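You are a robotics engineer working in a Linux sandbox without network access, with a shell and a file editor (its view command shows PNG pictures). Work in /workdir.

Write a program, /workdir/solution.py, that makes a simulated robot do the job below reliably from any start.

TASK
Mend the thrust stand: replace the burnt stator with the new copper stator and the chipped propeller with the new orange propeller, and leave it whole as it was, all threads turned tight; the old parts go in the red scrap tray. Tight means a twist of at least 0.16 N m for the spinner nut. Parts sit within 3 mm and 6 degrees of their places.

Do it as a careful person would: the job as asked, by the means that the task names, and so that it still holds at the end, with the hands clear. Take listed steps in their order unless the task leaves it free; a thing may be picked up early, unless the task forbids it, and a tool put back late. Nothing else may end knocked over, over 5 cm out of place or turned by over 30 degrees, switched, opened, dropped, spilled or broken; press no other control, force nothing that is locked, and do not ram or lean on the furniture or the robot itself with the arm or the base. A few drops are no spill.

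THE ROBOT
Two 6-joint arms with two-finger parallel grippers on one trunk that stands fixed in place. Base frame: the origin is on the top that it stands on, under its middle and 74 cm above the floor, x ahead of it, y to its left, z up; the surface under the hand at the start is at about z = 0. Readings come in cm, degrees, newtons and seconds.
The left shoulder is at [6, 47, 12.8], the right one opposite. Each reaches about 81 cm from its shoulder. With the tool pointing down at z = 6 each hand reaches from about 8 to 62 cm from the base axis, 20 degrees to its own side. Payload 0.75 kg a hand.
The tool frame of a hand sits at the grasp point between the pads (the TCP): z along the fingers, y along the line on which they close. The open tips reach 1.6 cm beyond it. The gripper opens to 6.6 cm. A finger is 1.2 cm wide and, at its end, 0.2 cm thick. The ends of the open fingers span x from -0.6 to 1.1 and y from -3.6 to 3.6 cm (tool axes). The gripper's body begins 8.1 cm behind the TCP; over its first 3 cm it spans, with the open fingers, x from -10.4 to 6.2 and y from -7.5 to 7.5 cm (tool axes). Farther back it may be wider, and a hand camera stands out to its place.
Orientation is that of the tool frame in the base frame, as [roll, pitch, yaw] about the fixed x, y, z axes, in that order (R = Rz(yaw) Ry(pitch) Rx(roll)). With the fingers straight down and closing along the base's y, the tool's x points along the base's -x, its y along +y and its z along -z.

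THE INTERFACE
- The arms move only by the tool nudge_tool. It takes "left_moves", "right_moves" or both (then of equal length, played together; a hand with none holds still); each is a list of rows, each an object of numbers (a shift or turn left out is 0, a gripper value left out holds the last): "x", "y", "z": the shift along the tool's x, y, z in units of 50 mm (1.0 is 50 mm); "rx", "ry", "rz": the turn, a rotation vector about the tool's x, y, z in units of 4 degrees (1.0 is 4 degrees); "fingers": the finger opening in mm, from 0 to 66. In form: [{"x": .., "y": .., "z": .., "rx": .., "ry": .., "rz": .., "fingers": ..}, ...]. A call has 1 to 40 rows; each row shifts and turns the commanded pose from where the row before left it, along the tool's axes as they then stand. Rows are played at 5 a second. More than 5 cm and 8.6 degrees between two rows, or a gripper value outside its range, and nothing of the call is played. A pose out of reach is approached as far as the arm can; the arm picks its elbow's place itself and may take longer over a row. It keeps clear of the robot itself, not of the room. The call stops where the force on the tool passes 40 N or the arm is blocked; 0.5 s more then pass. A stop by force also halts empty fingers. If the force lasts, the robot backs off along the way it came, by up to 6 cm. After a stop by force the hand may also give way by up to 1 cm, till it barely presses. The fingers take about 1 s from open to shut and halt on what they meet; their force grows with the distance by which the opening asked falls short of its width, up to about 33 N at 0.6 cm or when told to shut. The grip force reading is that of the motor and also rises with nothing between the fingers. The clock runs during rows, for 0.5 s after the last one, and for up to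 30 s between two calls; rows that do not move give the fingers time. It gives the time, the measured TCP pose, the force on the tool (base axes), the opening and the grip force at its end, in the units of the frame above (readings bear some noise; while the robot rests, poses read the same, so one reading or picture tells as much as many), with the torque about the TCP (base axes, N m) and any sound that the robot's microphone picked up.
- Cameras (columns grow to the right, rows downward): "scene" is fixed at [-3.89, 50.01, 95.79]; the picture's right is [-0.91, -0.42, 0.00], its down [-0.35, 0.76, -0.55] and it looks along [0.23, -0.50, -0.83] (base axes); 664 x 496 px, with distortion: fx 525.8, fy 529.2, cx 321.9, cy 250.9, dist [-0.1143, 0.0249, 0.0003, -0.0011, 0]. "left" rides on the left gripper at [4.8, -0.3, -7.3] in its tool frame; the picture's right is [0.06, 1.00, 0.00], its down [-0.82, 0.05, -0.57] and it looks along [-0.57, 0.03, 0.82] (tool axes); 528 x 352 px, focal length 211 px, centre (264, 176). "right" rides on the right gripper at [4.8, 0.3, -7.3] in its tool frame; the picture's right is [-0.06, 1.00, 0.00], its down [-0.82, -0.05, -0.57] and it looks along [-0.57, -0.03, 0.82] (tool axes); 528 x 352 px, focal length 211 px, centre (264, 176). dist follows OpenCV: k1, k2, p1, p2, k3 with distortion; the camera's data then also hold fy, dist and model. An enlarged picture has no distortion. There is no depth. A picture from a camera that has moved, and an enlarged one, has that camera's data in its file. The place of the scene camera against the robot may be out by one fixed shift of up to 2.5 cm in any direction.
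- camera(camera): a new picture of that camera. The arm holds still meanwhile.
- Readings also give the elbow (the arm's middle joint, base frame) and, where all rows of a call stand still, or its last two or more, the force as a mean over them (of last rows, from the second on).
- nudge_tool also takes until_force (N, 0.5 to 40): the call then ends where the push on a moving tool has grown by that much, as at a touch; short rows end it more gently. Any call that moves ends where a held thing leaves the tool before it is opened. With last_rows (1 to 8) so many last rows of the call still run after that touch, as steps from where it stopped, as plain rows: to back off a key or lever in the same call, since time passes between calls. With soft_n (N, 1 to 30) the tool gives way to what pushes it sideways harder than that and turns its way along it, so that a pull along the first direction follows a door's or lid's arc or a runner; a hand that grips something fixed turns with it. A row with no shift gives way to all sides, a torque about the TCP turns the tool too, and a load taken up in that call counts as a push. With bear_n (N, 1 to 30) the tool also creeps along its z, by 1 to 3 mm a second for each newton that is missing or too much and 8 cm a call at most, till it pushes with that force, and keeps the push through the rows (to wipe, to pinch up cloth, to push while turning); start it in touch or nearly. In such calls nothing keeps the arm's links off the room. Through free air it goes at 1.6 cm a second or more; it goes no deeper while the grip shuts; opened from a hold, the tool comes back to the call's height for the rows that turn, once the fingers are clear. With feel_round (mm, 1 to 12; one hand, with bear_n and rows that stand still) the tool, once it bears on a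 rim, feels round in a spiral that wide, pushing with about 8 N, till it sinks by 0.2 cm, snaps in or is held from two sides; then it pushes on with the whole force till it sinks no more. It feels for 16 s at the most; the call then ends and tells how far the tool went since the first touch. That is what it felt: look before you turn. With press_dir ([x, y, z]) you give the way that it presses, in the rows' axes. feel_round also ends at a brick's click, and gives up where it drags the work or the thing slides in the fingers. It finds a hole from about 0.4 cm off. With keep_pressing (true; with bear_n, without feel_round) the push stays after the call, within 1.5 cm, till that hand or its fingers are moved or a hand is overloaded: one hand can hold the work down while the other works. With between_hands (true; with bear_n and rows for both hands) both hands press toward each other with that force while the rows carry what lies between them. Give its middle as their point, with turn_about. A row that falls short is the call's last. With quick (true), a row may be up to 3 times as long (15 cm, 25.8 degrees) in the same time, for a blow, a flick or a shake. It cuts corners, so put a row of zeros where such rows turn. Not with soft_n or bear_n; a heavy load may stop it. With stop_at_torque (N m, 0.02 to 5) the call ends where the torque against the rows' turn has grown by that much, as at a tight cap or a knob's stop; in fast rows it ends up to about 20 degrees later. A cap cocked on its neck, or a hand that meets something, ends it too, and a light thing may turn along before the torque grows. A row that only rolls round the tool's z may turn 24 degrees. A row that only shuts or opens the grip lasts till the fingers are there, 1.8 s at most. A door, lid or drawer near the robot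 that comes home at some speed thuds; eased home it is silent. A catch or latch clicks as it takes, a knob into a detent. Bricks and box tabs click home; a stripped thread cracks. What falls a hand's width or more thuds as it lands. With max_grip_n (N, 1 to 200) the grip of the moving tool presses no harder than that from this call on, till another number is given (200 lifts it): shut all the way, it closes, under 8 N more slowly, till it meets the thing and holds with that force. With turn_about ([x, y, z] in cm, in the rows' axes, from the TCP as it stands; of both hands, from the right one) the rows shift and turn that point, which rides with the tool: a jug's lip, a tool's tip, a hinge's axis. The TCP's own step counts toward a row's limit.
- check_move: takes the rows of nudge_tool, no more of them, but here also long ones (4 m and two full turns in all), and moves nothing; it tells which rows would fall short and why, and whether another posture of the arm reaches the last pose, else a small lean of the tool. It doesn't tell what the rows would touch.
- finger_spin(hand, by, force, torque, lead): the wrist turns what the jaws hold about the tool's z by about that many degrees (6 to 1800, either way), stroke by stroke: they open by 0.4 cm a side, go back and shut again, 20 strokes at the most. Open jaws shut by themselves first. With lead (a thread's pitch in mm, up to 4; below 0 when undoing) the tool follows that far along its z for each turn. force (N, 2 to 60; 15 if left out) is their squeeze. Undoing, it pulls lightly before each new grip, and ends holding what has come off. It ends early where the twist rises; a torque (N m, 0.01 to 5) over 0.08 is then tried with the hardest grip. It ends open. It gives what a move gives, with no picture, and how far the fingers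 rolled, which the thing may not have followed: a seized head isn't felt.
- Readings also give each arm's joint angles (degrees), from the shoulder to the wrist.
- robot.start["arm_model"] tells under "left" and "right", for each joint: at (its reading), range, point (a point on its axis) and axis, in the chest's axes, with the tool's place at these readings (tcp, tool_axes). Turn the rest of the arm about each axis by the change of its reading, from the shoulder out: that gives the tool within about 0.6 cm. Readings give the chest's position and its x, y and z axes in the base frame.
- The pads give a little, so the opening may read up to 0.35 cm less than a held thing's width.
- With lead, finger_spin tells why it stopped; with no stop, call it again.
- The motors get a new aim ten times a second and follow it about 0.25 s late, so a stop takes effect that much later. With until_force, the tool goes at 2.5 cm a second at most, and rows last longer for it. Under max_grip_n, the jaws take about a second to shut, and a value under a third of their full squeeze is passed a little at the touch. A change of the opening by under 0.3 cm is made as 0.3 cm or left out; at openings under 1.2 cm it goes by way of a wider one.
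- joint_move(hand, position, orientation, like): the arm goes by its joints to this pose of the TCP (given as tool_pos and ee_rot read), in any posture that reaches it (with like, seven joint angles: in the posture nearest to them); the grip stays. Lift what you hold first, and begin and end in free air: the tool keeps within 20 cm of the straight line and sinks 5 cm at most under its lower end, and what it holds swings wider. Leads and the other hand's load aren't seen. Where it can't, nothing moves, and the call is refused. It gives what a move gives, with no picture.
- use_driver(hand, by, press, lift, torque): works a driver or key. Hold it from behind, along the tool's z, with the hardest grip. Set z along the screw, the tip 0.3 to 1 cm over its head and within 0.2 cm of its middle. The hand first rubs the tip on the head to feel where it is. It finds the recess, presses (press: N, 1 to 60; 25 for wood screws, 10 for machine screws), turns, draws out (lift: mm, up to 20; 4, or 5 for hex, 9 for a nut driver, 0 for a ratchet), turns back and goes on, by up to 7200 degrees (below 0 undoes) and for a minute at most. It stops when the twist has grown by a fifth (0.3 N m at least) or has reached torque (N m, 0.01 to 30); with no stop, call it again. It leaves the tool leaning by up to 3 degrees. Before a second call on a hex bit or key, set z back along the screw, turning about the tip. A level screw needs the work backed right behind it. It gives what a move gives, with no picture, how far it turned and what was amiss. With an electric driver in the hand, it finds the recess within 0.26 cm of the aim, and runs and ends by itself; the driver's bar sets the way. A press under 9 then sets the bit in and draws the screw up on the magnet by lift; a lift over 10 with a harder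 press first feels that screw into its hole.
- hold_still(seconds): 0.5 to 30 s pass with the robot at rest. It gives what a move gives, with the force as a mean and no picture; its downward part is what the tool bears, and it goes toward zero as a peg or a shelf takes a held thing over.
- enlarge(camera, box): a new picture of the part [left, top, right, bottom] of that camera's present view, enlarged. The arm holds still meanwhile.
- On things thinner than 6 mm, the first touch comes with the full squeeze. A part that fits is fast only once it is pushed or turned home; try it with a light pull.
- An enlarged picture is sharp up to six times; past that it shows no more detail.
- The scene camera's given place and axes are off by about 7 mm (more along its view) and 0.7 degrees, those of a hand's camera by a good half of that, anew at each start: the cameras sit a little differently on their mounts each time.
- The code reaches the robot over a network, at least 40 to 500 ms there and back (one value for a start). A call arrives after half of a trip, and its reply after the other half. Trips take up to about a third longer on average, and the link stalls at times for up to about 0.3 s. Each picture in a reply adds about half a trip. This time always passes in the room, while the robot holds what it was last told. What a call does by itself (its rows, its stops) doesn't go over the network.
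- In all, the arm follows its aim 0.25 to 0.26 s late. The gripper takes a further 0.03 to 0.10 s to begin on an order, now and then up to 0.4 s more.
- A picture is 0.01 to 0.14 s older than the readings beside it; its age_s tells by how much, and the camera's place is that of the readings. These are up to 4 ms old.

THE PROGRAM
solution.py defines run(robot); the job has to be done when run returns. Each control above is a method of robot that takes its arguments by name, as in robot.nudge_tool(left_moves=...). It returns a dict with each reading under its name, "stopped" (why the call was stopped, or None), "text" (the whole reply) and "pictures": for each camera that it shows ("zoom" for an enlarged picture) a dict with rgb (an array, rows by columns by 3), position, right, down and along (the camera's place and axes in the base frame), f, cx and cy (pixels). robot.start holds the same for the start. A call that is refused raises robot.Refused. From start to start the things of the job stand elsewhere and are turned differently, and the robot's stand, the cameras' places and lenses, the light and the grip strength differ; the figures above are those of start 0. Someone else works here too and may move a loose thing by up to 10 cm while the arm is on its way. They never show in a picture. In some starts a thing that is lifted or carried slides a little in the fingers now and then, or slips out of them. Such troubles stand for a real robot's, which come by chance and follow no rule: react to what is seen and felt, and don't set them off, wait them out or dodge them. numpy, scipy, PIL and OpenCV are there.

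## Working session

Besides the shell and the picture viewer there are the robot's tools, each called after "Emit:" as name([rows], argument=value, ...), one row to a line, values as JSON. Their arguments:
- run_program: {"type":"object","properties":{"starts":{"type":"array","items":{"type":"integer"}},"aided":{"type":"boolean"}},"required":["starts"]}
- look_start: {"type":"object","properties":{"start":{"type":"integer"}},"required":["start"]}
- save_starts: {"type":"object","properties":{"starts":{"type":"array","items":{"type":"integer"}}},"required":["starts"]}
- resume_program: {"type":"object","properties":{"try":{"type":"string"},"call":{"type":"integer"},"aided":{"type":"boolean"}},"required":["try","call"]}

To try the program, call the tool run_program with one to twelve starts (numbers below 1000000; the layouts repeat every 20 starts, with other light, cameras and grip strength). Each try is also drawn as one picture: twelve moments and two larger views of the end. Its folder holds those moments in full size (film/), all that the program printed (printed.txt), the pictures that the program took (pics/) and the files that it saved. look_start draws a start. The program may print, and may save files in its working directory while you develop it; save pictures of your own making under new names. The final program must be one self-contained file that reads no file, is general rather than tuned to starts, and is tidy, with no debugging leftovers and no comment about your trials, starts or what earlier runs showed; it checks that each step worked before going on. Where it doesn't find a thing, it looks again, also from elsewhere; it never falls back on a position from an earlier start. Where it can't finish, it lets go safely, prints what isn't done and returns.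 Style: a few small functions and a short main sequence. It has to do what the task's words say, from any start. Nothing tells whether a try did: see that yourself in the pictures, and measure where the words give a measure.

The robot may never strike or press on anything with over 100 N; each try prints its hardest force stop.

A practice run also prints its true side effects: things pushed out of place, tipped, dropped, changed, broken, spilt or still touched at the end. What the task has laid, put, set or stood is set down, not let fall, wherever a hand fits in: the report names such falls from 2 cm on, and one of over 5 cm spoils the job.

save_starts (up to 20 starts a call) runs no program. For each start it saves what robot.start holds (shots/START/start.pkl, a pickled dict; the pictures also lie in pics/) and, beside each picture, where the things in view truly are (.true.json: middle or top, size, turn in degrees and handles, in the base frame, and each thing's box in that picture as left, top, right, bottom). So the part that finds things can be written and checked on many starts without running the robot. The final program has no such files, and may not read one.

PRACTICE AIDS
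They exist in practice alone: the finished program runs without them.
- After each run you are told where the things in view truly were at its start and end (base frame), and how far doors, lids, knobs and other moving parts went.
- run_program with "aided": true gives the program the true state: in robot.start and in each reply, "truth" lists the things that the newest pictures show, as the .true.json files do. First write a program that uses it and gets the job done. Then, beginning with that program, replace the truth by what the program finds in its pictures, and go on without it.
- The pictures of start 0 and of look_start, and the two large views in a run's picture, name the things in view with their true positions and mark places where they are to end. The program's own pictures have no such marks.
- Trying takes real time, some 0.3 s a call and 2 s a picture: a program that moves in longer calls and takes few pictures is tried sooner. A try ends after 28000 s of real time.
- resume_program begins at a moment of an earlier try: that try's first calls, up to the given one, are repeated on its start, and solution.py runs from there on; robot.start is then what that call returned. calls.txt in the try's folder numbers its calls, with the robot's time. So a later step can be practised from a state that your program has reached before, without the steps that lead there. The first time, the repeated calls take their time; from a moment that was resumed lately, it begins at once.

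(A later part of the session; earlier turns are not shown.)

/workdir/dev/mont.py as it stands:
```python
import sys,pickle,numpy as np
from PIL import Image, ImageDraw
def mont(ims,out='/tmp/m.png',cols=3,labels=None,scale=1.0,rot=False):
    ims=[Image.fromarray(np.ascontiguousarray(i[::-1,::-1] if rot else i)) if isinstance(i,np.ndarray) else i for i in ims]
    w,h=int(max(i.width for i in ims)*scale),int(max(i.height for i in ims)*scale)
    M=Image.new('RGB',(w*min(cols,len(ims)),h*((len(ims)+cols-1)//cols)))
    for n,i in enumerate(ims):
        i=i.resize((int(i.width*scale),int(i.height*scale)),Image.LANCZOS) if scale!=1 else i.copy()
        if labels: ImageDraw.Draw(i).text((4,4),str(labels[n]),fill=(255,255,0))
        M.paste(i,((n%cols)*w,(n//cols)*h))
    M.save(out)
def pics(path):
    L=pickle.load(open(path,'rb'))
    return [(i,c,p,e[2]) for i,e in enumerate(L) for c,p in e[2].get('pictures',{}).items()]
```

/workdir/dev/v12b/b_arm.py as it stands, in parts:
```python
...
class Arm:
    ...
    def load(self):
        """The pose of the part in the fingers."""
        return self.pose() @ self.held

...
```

```bash
cd /workdir; ls runs/055_start346/pics | grep png | tr '\n' ' ' | cut -c1-3000; echo; python3 - <<'EOF'
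import pickle,glob,re
for d in sorted(glob.glob('/workdir/runs/05[23]_*')):
    try: log=pickle.load(open(d+'/log.pkl','rb'))
    except Exception as e: continue
    st=[(k,e) for k,e in enumerate(log) if 'torque' in str(e[2].get('stopped') or '')]
    out=[]
    for k,e in st[-2:]:
        side='left' if 'left_moves' in e[1] else 'right'; out.append((k,e[2][side+'_moment'][2]))
    print(d[-12:],out, st[-1][1][2]['stopped'] if st else '')
    del log
EOF
```

```text
000_left.png 000_right.png 000_scene.png 003_zoom.png 004_zoom.png 007_left.png 009_left.png 011_left.png 014_left.png 016_left.png 018_left.png 024_zoom.png 025_zoom.png 028_right.png 030_right.png 032_right.png 035_right.png 037_right.png 039_right.png 045_zoom.png 049_zoom.png 051_zoom.png 054_zoom.png 056_zoom.png 059_zoom.png 062_zoom.png 064_zoom.png 068_zoom.png 071_zoom.png 073_zoom.png 076_zoom.png 078_zoom.png 081_zoom.png 084_zoom.png 086_zoom.png 090_zoom.png 091_zoom.png 094_zoom.png 103_zoom.png 112_zoom.png 121_zoom.png 131_zoom.png 139_zoom.png 146_zoom.png 158_zoom.png 168_zoom.png 177_zoom.png 182_left.png 185_zoom.png 191_zoom.png 196_zoom.png 202_zoom.png 206_left.png 209_zoom.png 215_zoom.png 220_zoom.png 231_zoom.png 234_left.png 237_zoom.png 243_zoom.png 244_zoom.png 249_zoom.png 256_zoom.png 259_left.png 262_zoom.png 267_zoom.png 273_zoom.png 278_zoom.png 282_left.png 285_zoom.png 290_zoom.png 295_zoom.png 301_zoom.png 308_left.png 312_left.png 315_left.png 318_zoom.png 322_zoom.png 324_zoom.png 332_zoom.png 335_left.png 337_left.png 340_zoom.png 345_zoom.png 351_zoom.png 353_zoom.png 363_zoom.png 367_zoom.png 368_zoom.png 393_zoom.png 401_zoom.png 403_zoom.png 411_zoom.png 416_zoom.png 417_zoom.png 435_zoom.png 441_zoom.png 443_zoom.png 448_zoom.png 452_zoom.png 453_zoom.png 470_zoom.png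 476_zoom.png 477_zoom.png 479_zoom.png 480_zoom.png 485_zoom.png 489_zoom.png 490_zoom.png 502_zoom.png 503_zoom.png 509_zoom.png 511_zoom.png 521_zoom.png 525_zoom.png 526_zoom.png 542_zoom.png 548_zoom.png 550_zoom.png 554_zoom.png 558_zoom.png 559_zoom.png 574_zoom.png 581_zoom.png 587_zoom.png 595_zoom.png 603_zoom.png 611_zoom.png 619_zoom.png 628_zoom.png 

052_start220 [] 
052_start221 [] 
052_start222 [] 
052_start224 [] 
052_start225 [] 
052_start226 [] 
052_start227 [] 
052_start229 [] 
052_start232 [] 
052_start234 [] 
053_start240 [(643, -0.25), (651, -0.28)] stopped in row 3 (right hand): the torque grew by the amount asked; the commanded pose is now the measured one
053_start241 [(760, -0.14), (769, -0.1)] stopped in row 4 (right hand): the torque grew by the amount asked; the commanded pose is now the measured one
053_start242 [] 
053_start243 [(739, -0.18), (745, -0.01)] stopped in row 4 (left hand): the torque grew by the amount asked; the commanded pose is now the measured one
053_start244 [] 
053_start245 [] 
053_start246 [(712, -0.18), (719, -0.09)] stopped in row 3 (left hand): the torque grew by the amount asked; the commanded pose is now the measured one
053_start247 [(618, -0.18), (624, -0.23)] stopped in row 3 (right hand): the torque grew by the amount asked; the commanded pose is now the measured one
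053_start248 [(768, -0.24), (774, -0.28)] stopped in row 7 (right hand): the torque grew by the amount asked; the commanded pose is now the measured one
053_start249 [(663, -0.26), (671, -0.28)] stopped in row 3 (right hand): the torque grew by the amount asked; the commanded pose is now the measured one
053_start250 [] 
053_start251 [(665, -0.16), (672, -0.31)] stopped in row 7 (left hand): the torque grew by the amount asked; the commanded pose is now the measured one
```

```bash
cd /workdir; python3 - <<'EOF'
import sys; sys.path.insert(0,'dev')
from mont import mont
import numpy as np
from PIL import Image
N='206_left 215_zoom 301_zoom 308_left 312_left 315_left 318_zoom 322_zoom 324_zoom 332_zoom 335_left 337_left 340_zoom 345_zoom'.split()
mont([np.array(Image.open('runs/055_start346/pics/%s.png'%n).convert('RGB')) for n in N],'/tmp/m.png',4,N,0.7)
EOF
sed -n 262,310p runs/055_start346/calls.txt | tr '\n' ';'; tail -12 runs/055_start347/calls.txt; tail -12 runs/055_start346/calls.txt
```

```text
262 452.9 s enlarge;263 454.2 s nudge_tool;264 456.9 s nudge_tool;265 458.6 s nudge_tool;266 459.4 s nudge_tool;267 460.7 s nudge_tool;268 464.4 s nudge_tool;269 464.4 s camera;270 465.6 s nudge_tool;271 468.3 s nudge_tool;272 468.3 s camera;273 469.5 s nudge_tool;274 473.8 s nudge_tool;275 473.8 s camera;276 475.2 s nudge_tool;277 477.6 s nudge_tool;278 477.7 s enlarge;279 482.4 s nudge_tool;280 484.9 s nudge_tool;281 486.9 s nudge_tool;282 486.9 s enlarge;283 488.1 s nudge_tool;284 488.2 s enlarge;285 490.0 s nudge_tool;286 491.2 s nudge_tool;287 492.2 s nudge_tool;288 493.2 s nudge_tool;289 494.5 s nudge_tool;290 496.1 s nudge_tool;291 496.2 s enlarge;292 498.6 s nudge_tool;293 502.2 s nudge_tool;294 502.3 s camera;295 503.6 s nudge_tool;296 503.7 s camera;297 504.8 s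 nudge_tool;298 506.8 s nudge_tool;299 506.8 s enlarge;300 509.0 s nudge_tool;301 510.6 s nudge_tool;302 511.8 s nudge_tool;303 513.1 s nudge_tool;304 513.2 s enlarge;305 515.6 s nudge_tool;306 516.4 s nudge_tool;307 521.9 s nudge_tool;308 523.8 s nudge_tool;309 523.9 s enlarge;310 525.1 s nudge_tool;586 984.6 s nudge_tool
587 986.1 s nudge_tool
588 986.2 s enlarge
589 988.0 s nudge_tool
590 989.0 s nudge_tool
591 990.1 s nudge_tool
592 991.3 s nudge_tool
593 992.4 s nudge_tool
594 993.7 s nudge_tool
595 995.4 s nudge_tool
596 996.2 s nudge_tool
597 1003.8 s nudge_tool
573 944.3 s nudge_tool
574 946.7 s nudge_tool
575 946.7 s enlarge
576 948.1 s nudge_tool
577 949.3 s nudge_tool
578 950.5 s nudge_tool
579 951.8 s nudge_tool
580 953.0 s nudge_tool
581 954.1 s nudge_tool
582 955.7 s nudge_tool
583 956.5 s nudge_tool
584 962.6 s nudge_tool
```

View /tmp/m.png

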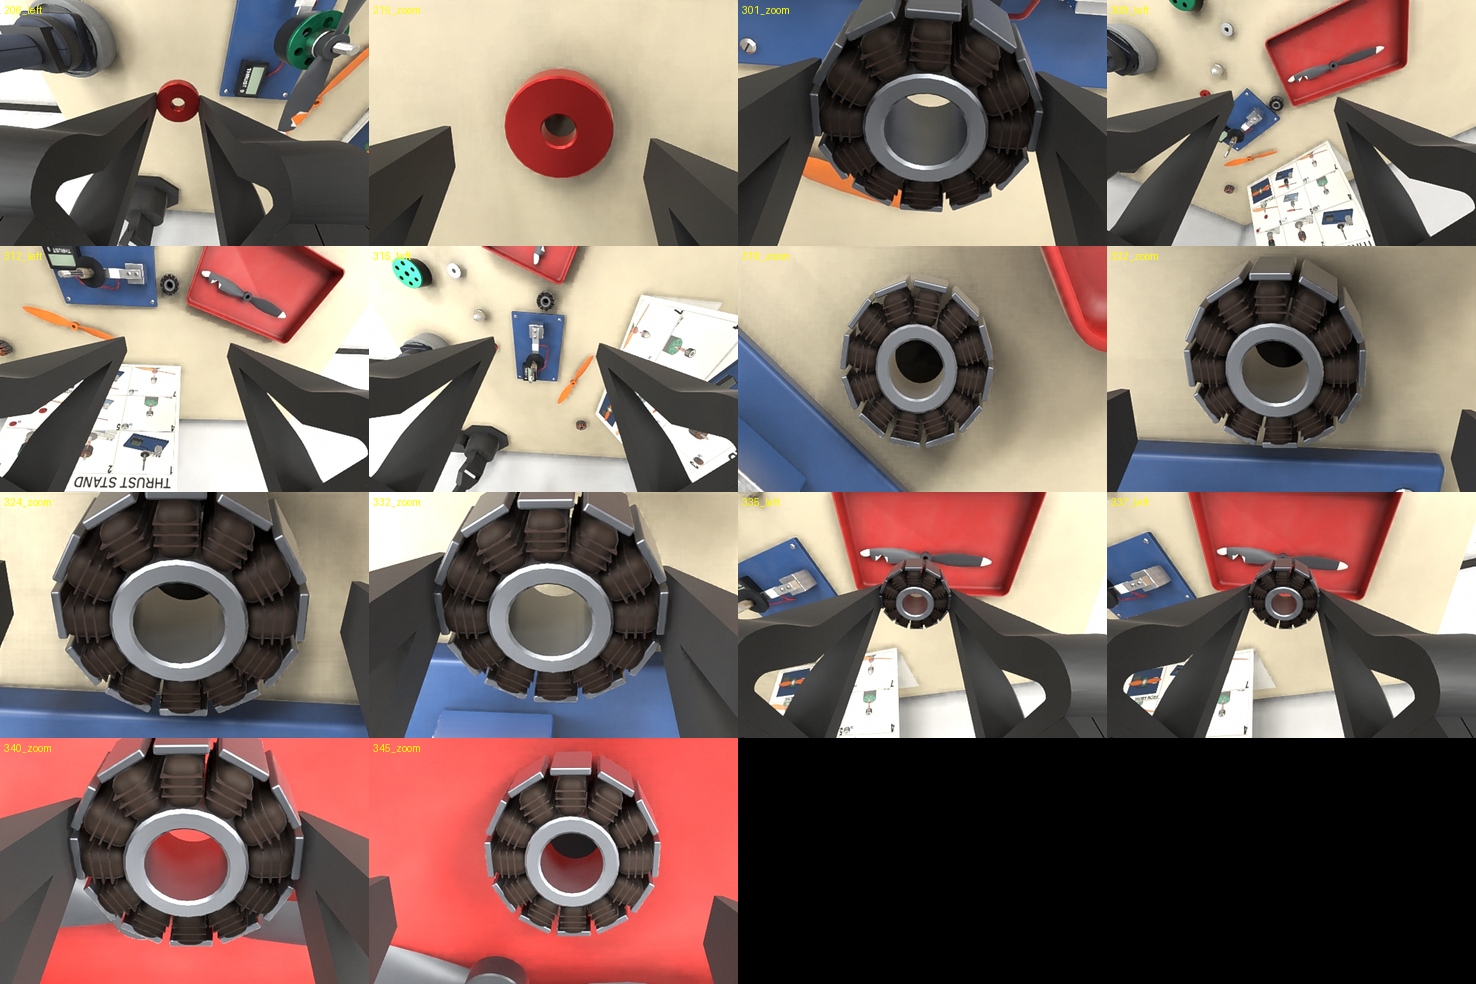

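```bash
cd /workdir; cat > solution.py <<'EOF'
def run(robot):
    s = robot.start
    side = min(("left", "right"), key=lambda k: s[k + "_finger_gap"])
    print(side, s["stopped"], s[side + "_finger_gap"], s[side + "_moment"])
    def show(tag, r):
        t = robot.camera(camera=side).get("truth") or []
        nut = [x for x in t if x["name"] == "spinner nut"]
        print(tag, "wrist", r[side + "_joint angles"][-1], "moment z", r[side + "_moment"][2], "nut yaw", nut and nut[0].get("yaw"))
    show("rest", s)
    move = lambda rows: robot.nudge_tool(**{side + "_moves": rows})
    move([{"fingers": 42}, {}, {}])
    for i in range(2):
        show("free", move([{"rz": -0.75}] * 3 + [{}, {}]))
    for i in range(2):
        show("free", move([{"rz": 0.75}] * 3 + [{}, {}]))
    show("shut", move([{"fingers": 0}, {}, {}, {}]))
    for i in range(10):
        show("on", move([{"rz": 0.4}, {}, {}]))
    move([{"fingers": 42}, {}, {}])
EOF
```

```text
(no output)
```

Emit:
resume_program(try="055_start347", call=594, aided=true)

```text
start 347: the program ran to its end; ended at 1021 s after 33 calls; force stops 0; side effects: none; picture: runs/056_start347/film.png
truly, at the start (base frame, cm): new copper stator middle [14.3, -24.5, 1.2], turned 68.0 degrees; motor bell middle [35.0, -8.0, 8.5], turned -90.0 degrees; knurled drive hub middle [35.0, -8.0, 10.7], turned -90.0 degrees; new orange propeller middle [44.9, -20.8, 0.6], turned 80.0 degrees; red prop washer middle [35.0, -8.0, 12.8], turned -90.0 degrees; spinner nut middle [35.0, -8.0, 14.9], turned -90.0 degrees; burnt stator middle [35.0, -8.0, 7.8], turned -90.0 degrees; chipped propeller middle [35.0, -8.0, 11.9], turned -90.0 degrees; red scrap tray top [35.3, 26.2, 0.4], turned -89.0 degrees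; red scrap tray middle [35.3, 26.2, 1.5], turned -89.0 degrees
truly, at the end (base frame, cm): new copper stator middle [35.0, -8.0, 7.8], turned 60.0 degrees; motor bell middle [35.0, -7.9, 8.5], turned -89.0 degrees; knurled drive hub middle [35.0, -8.0, 10.7], turned -89.0 degrees; new orange propeller middle [35.0, -8.0, 11.9], turned 89.0 degrees; red prop washer middle [35.1, -8.0, 12.8], turned -90.0 degrees; spinner nut middle [35.0, -8.0, 14.9], turned -64.0 degrees; burnt stator middle [32.8, 26.3, 1.6], turned -1.0 degrees; chipped propeller middle [38.1, 26.1, 1.0], turned -91.0 degrees; red scrap tray top [35.3, 26.2, 0.4], turned -89.0 degrees; red scrap tray middle [35.3, 26.2, 1.5], turned -89.0 degrees; thrust stand leaflet middle [67.6, -7.6, 13.3], turned -98.0 degrees
right None 4.14 [0.13, -0.15, 0.01]
rest wrist -150.1 moment z 0.01 nut yaw -62.0
free wrist -159.1 moment z 0.01 nut yaw -62.0
free wrist -168.0 moment z -0.06 nut yaw -62.0
free wrist -159.4 moment z 0.03 nut yaw -62.0
free wrist -150.1 moment z 0.05 nut yaw -62.0
shut wrist -150.1 moment z -0.03 nut yaw -62.0
on wrist -149.3 moment z 0.16 nut yaw -62.0
on wrist -147.8 moment z 0.15 nut yaw -62.0
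on wrist -145.9 moment z 0.13 nut yaw -62.0
on wrist -143.9 moment z -0.03 nut yaw -62.0
on wrist -142.6 moment z 0.03 nut yaw -62.0
on wrist -140.8 moment z 0.08 nut yaw -62.0
on wrist -139.1 moment z 0.08 nut yaw -62.0
on wrist -138.0 moment z 0.11 nut yaw -62.0
on wrist -136.9 moment z 0.21 nut yaw -62.0
on wrist -135.2 moment z 0.25 nut yaw -64.0
```

Emit:
resume_program(try="055_start346", call=581, aided=true)

```text
start 346: the program ran to its end; ended at 979 s after 33 calls; force stops 0; side effects: none; picture: runs/057_start346/film.png
truly, at the start (base frame, cm): new copper stator middle [48.3, -30.6, 1.2], turned 60.0 degrees; motor bell middle [30.0, 2.0, 8.5], turned -90.0 degrees; knurled drive hub middle [30.0, 2.0, 10.7], turned -90.0 degrees; new orange propeller middle [41.8, -8.7, 0.6], turned 69.0 degrees; red prop washer middle [30.0, 2.0, 12.8], turned -90.0 degrees; spinner nut middle [30.0, 2.0, 14.9], turned -90.0 degrees; burnt stator middle [30.0, 2.0, 7.8], turned -90.0 degrees; chipped propeller middle [30.0, 2.0, 11.9], turned -90.0 degrees; red scrap tray top [31.5, 33.9, 0.4], turned -110.0 degrees; red scrap tray middle [31.5, 33.9, 1.5], turned -110.0 degrees; thrust stand leaflet middle [62.6, -2.8, 13.3], turned -91.0 degrees
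truly, at the end (base frame, cm): new copper stator middle [30.0, 2.0, 7.8], turned 90.0 degrees; motor bell middle [30.0, 2.1, 8.5], turned -89.0 degrees; knurled drive hub middle [30.0, 2.0, 10.7], turned -111.0 degrees; new orange propeller middle [29.9, 2.0, 11.9], turned 89.0 degrees; red prop washer middle [30.0, 2.1, 12.8], turned -90.0 degrees; spinner nut middle [30.0, 2.0, 14.9], turned -111.0 degrees; burnt stator middle [29.4, 36.6, 1.6], turned 75.0 degrees; chipped propeller middle [33.5, 32.9, 1.0], turned -112.0 degrees; red scrap tray top [31.6, 34.9, 0.4], turned -109.0 degrees; thrust stand leaflet middle [62.6, -2.8, 13.3], turned -91.0 degrees; red scrap tray middle [31.6, 34.9, 1.5], turned -109.0 degrees
right None 3.57 [0.03, 0.02, 0.02]
rest wrist 21.3 moment z 0.02 nut yaw -111.0
free wrist 12.8 moment z 0.01 nut yaw -111.0
free wrist 4.2 moment z -0.03 nut yaw -111.0
free wrist 12.4 moment z 0.02 nut yaw -111.0
free wrist 21.5 moment z 0.04 nut yaw -111.0
shut wrist 21.5 moment z 0.04 nut yaw -111.0
on wrist 22.7 moment z 0.06 nut yaw -111.0
on wrist 24.5 moment z 0.0 nut yaw -111.0
on wrist 25.8 moment z -0.01 nut yaw -111.0
on wrist 27.4 moment z -0.01 nut yaw -111.0
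on wrist 29.0 moment z 0.01 nut yaw -111.0
on wrist 30.7 moment z 0.01 nut yaw -111.0
on wrist 32.6 moment z 0.0 nut yaw -111.0
on wrist 33.8 moment z 0.02 nut yaw -111.0
on wrist 35.5 moment z 0.02 nut yaw -111.0
on wrist 37.4 moment z 0.05 nut yaw -111.0
```

```bash
cd /workdir; cp dev/final_v12.py solution.py; md5sum solution.py
```

```text
5ee70d781ccd02b2365f20c48669cf3e  solution.py
```

```bash
cd /workdir; cat > solution.py <<'EOF'
def run(robot):
    side = "left"
    def show(tag, r):
        t = robot.camera(camera=side).get("truth") or []
        nut = [x for x in t if x["name"] == "spinner nut"]
        print(tag, "wrist", r[side + "_joint angles"][-1], "gap", r[side + "_finger_gap"], "moment z", r[side + "_moment"][2], "nut yaw", nut and nut[0].get("yaw"))
    show("rest", robot.start)
    move = lambda rows: robot.nudge_tool(**{side + "_moves": rows})
    show("shut", move([{"fingers": 0}, {}, {}, {}]))
    for i in range(13):
        show("on", move([{"rz": 0.4}, {}, {}]))
    move([{"fingers": 42}, {}, {}])
EOF
```

```text
(no output)
```

Emit:
resume_program(try="055_start346", call=581, aided=true)

```text
start 346: the program ran to its end; ended at 974 s after 30 calls; force stops 0; side effects: none; picture: runs/058_start346/film.png
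truly, at the start (base frame, cm): new copper stator middle [48.3, -30.6, 1.2], turned 60.0 degrees; motor bell middle [30.0, 2.0, 8.5], turned -90.0 degrees; knurled drive hub middle [30.0, 2.0, 10.7], turned -90.0 degrees; new orange propeller middle [41.8, -8.7, 0.6], turned 69.0 degrees; red prop washer middle [30.0, 2.0, 12.8], turned -90.0 degrees; spinner nut middle [30.0, 2.0, 14.9], turned -90.0 degrees; burnt stator middle [30.0, 2.0, 7.8], turned -90.0 degrees; chipped propeller middle [30.0, 2.0, 11.9], turned -90.0 degrees; red scrap tray top [31.5, 33.9, 0.4], turned -110.0 degrees; red scrap tray middle [31.5, 33.9, 1.5], turned -110.0 degrees; thrust stand leaflet middle [62.6, -2.8, 13.3], turned -91.0 degrees
truly, at the end (base frame, cm): new copper stator middle [30.0, 2.0, 7.8], turned 90.0 degrees; motor bell middle [30.0, 2.1, 8.5], turned -89.0 degrees; knurled drive hub middle [30.0, 2.0, 10.7], turned -111.0 degrees; new orange propeller middle [29.9, 2.0, 11.9], turned 89.0 degrees; red prop washer middle [30.0, 2.1, 12.8], turned -90.0 degrees; spinner nut middle [30.0, 2.0, 14.9], turned -117.0 degrees; burnt stator middle [29.4, 36.6, 1.6], turned 75.0 degrees; chipped propeller middle [33.5, 32.9, 1.0], turned -112.0 degrees; red scrap tray top [31.6, 34.9, 0.4], turned -109.0 degrees; thrust stand leaflet middle [62.6, -2.8, 13.3], turned -91.0 degrees; red scrap tray middle [31.6, 34.9, 1.5], turned -109.0 degrees
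rest wrist 147.4 gap 4.25 moment z -0.03 nut yaw -111.0
shut wrist 147.6 gap 2.55 moment z 0.09 nut yaw -111.0
on wrist 147.4 gap 2.55 moment z 0.33 nut yaw -111.0
on wrist 145.6 gap 2.55 moment z 0.29 nut yaw -113.0
on wrist 144.2 gap 2.55 moment z 0.29 nut yaw -114.0
on wrist 142.4 gap 2.55 moment z 0.33 nut yaw -116.0
on wrist 141.2 gap 2.55 moment z 0.32 nut yaw -117.0
on wrist 140.4 gap 2.55 moment z 0.58 nut yaw -117.0
on wrist 138.6 gap 2.55 moment z 0.6 nut yaw -117.0
on wrist 137.4 gap 2.58 moment z 0.6 nut yaw -117.0
on wrist 135.7 gap 2.58 moment z 0.57 nut yaw -117.0
on wrist 133.8 gap 2.62 moment z 0.57 nut yaw -117.0
on wrist 132.4 gap 2.62 moment z 0.59 nut yaw -117.0
on wrist 130.7 gap 2.65 moment z 0.59 nut yaw -117.0
on wrist 129.1 gap 2.65 moment z 0.59 nut yaw -117.0
```

```bash
cd /workdir; cp dev/final_v12.py solution.py; md5sum solution.py
```

```text
5ee70d781ccd02b2365f20c48669cf3e  solution.py
```

```bash
cd /workdir; cmp solution.py runs/055_start347/solution.py && cmp solution.py runs/054_start324/solution.py && echo "same file as tested"; grep -n -i -E "\bopen\(|pickle|truth|imwrite|\.save|debug|trial|TODO|\brun [0-9]|start [0-9]" solution.py; grep -n "print(" solution.py; python3 -c "import runpy; print(callable(runpy.run_path('solution.py')['run']))"; cat runs/05[45]_*/printed.txt | sort | uniq -c
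```

```text
same file as tested
1449:                print("Trying again:", trouble)
1490:        print("The thrust stand is mended.")
1492:        print("Stopped:", trouble)
1493:        print("Not done:", "; ".join("%s the %s" % (action.replace("_", " "), part.name) for action, part in steps))
1497:        print("The hands could not be taken away:", trouble)
True
     24 The thrust stand is mended.
      1 Trying again: the burnt stator has slipped from the fingers
      3 Trying again: the knurled drive hub has been moved
      1 Trying again: the motor bell has been moved
      1 Trying again: the motor bell has slipped from the fingers
      1 Trying again: the new copper stator has been moved
      1 Trying again: the new orange propeller has been moved
```

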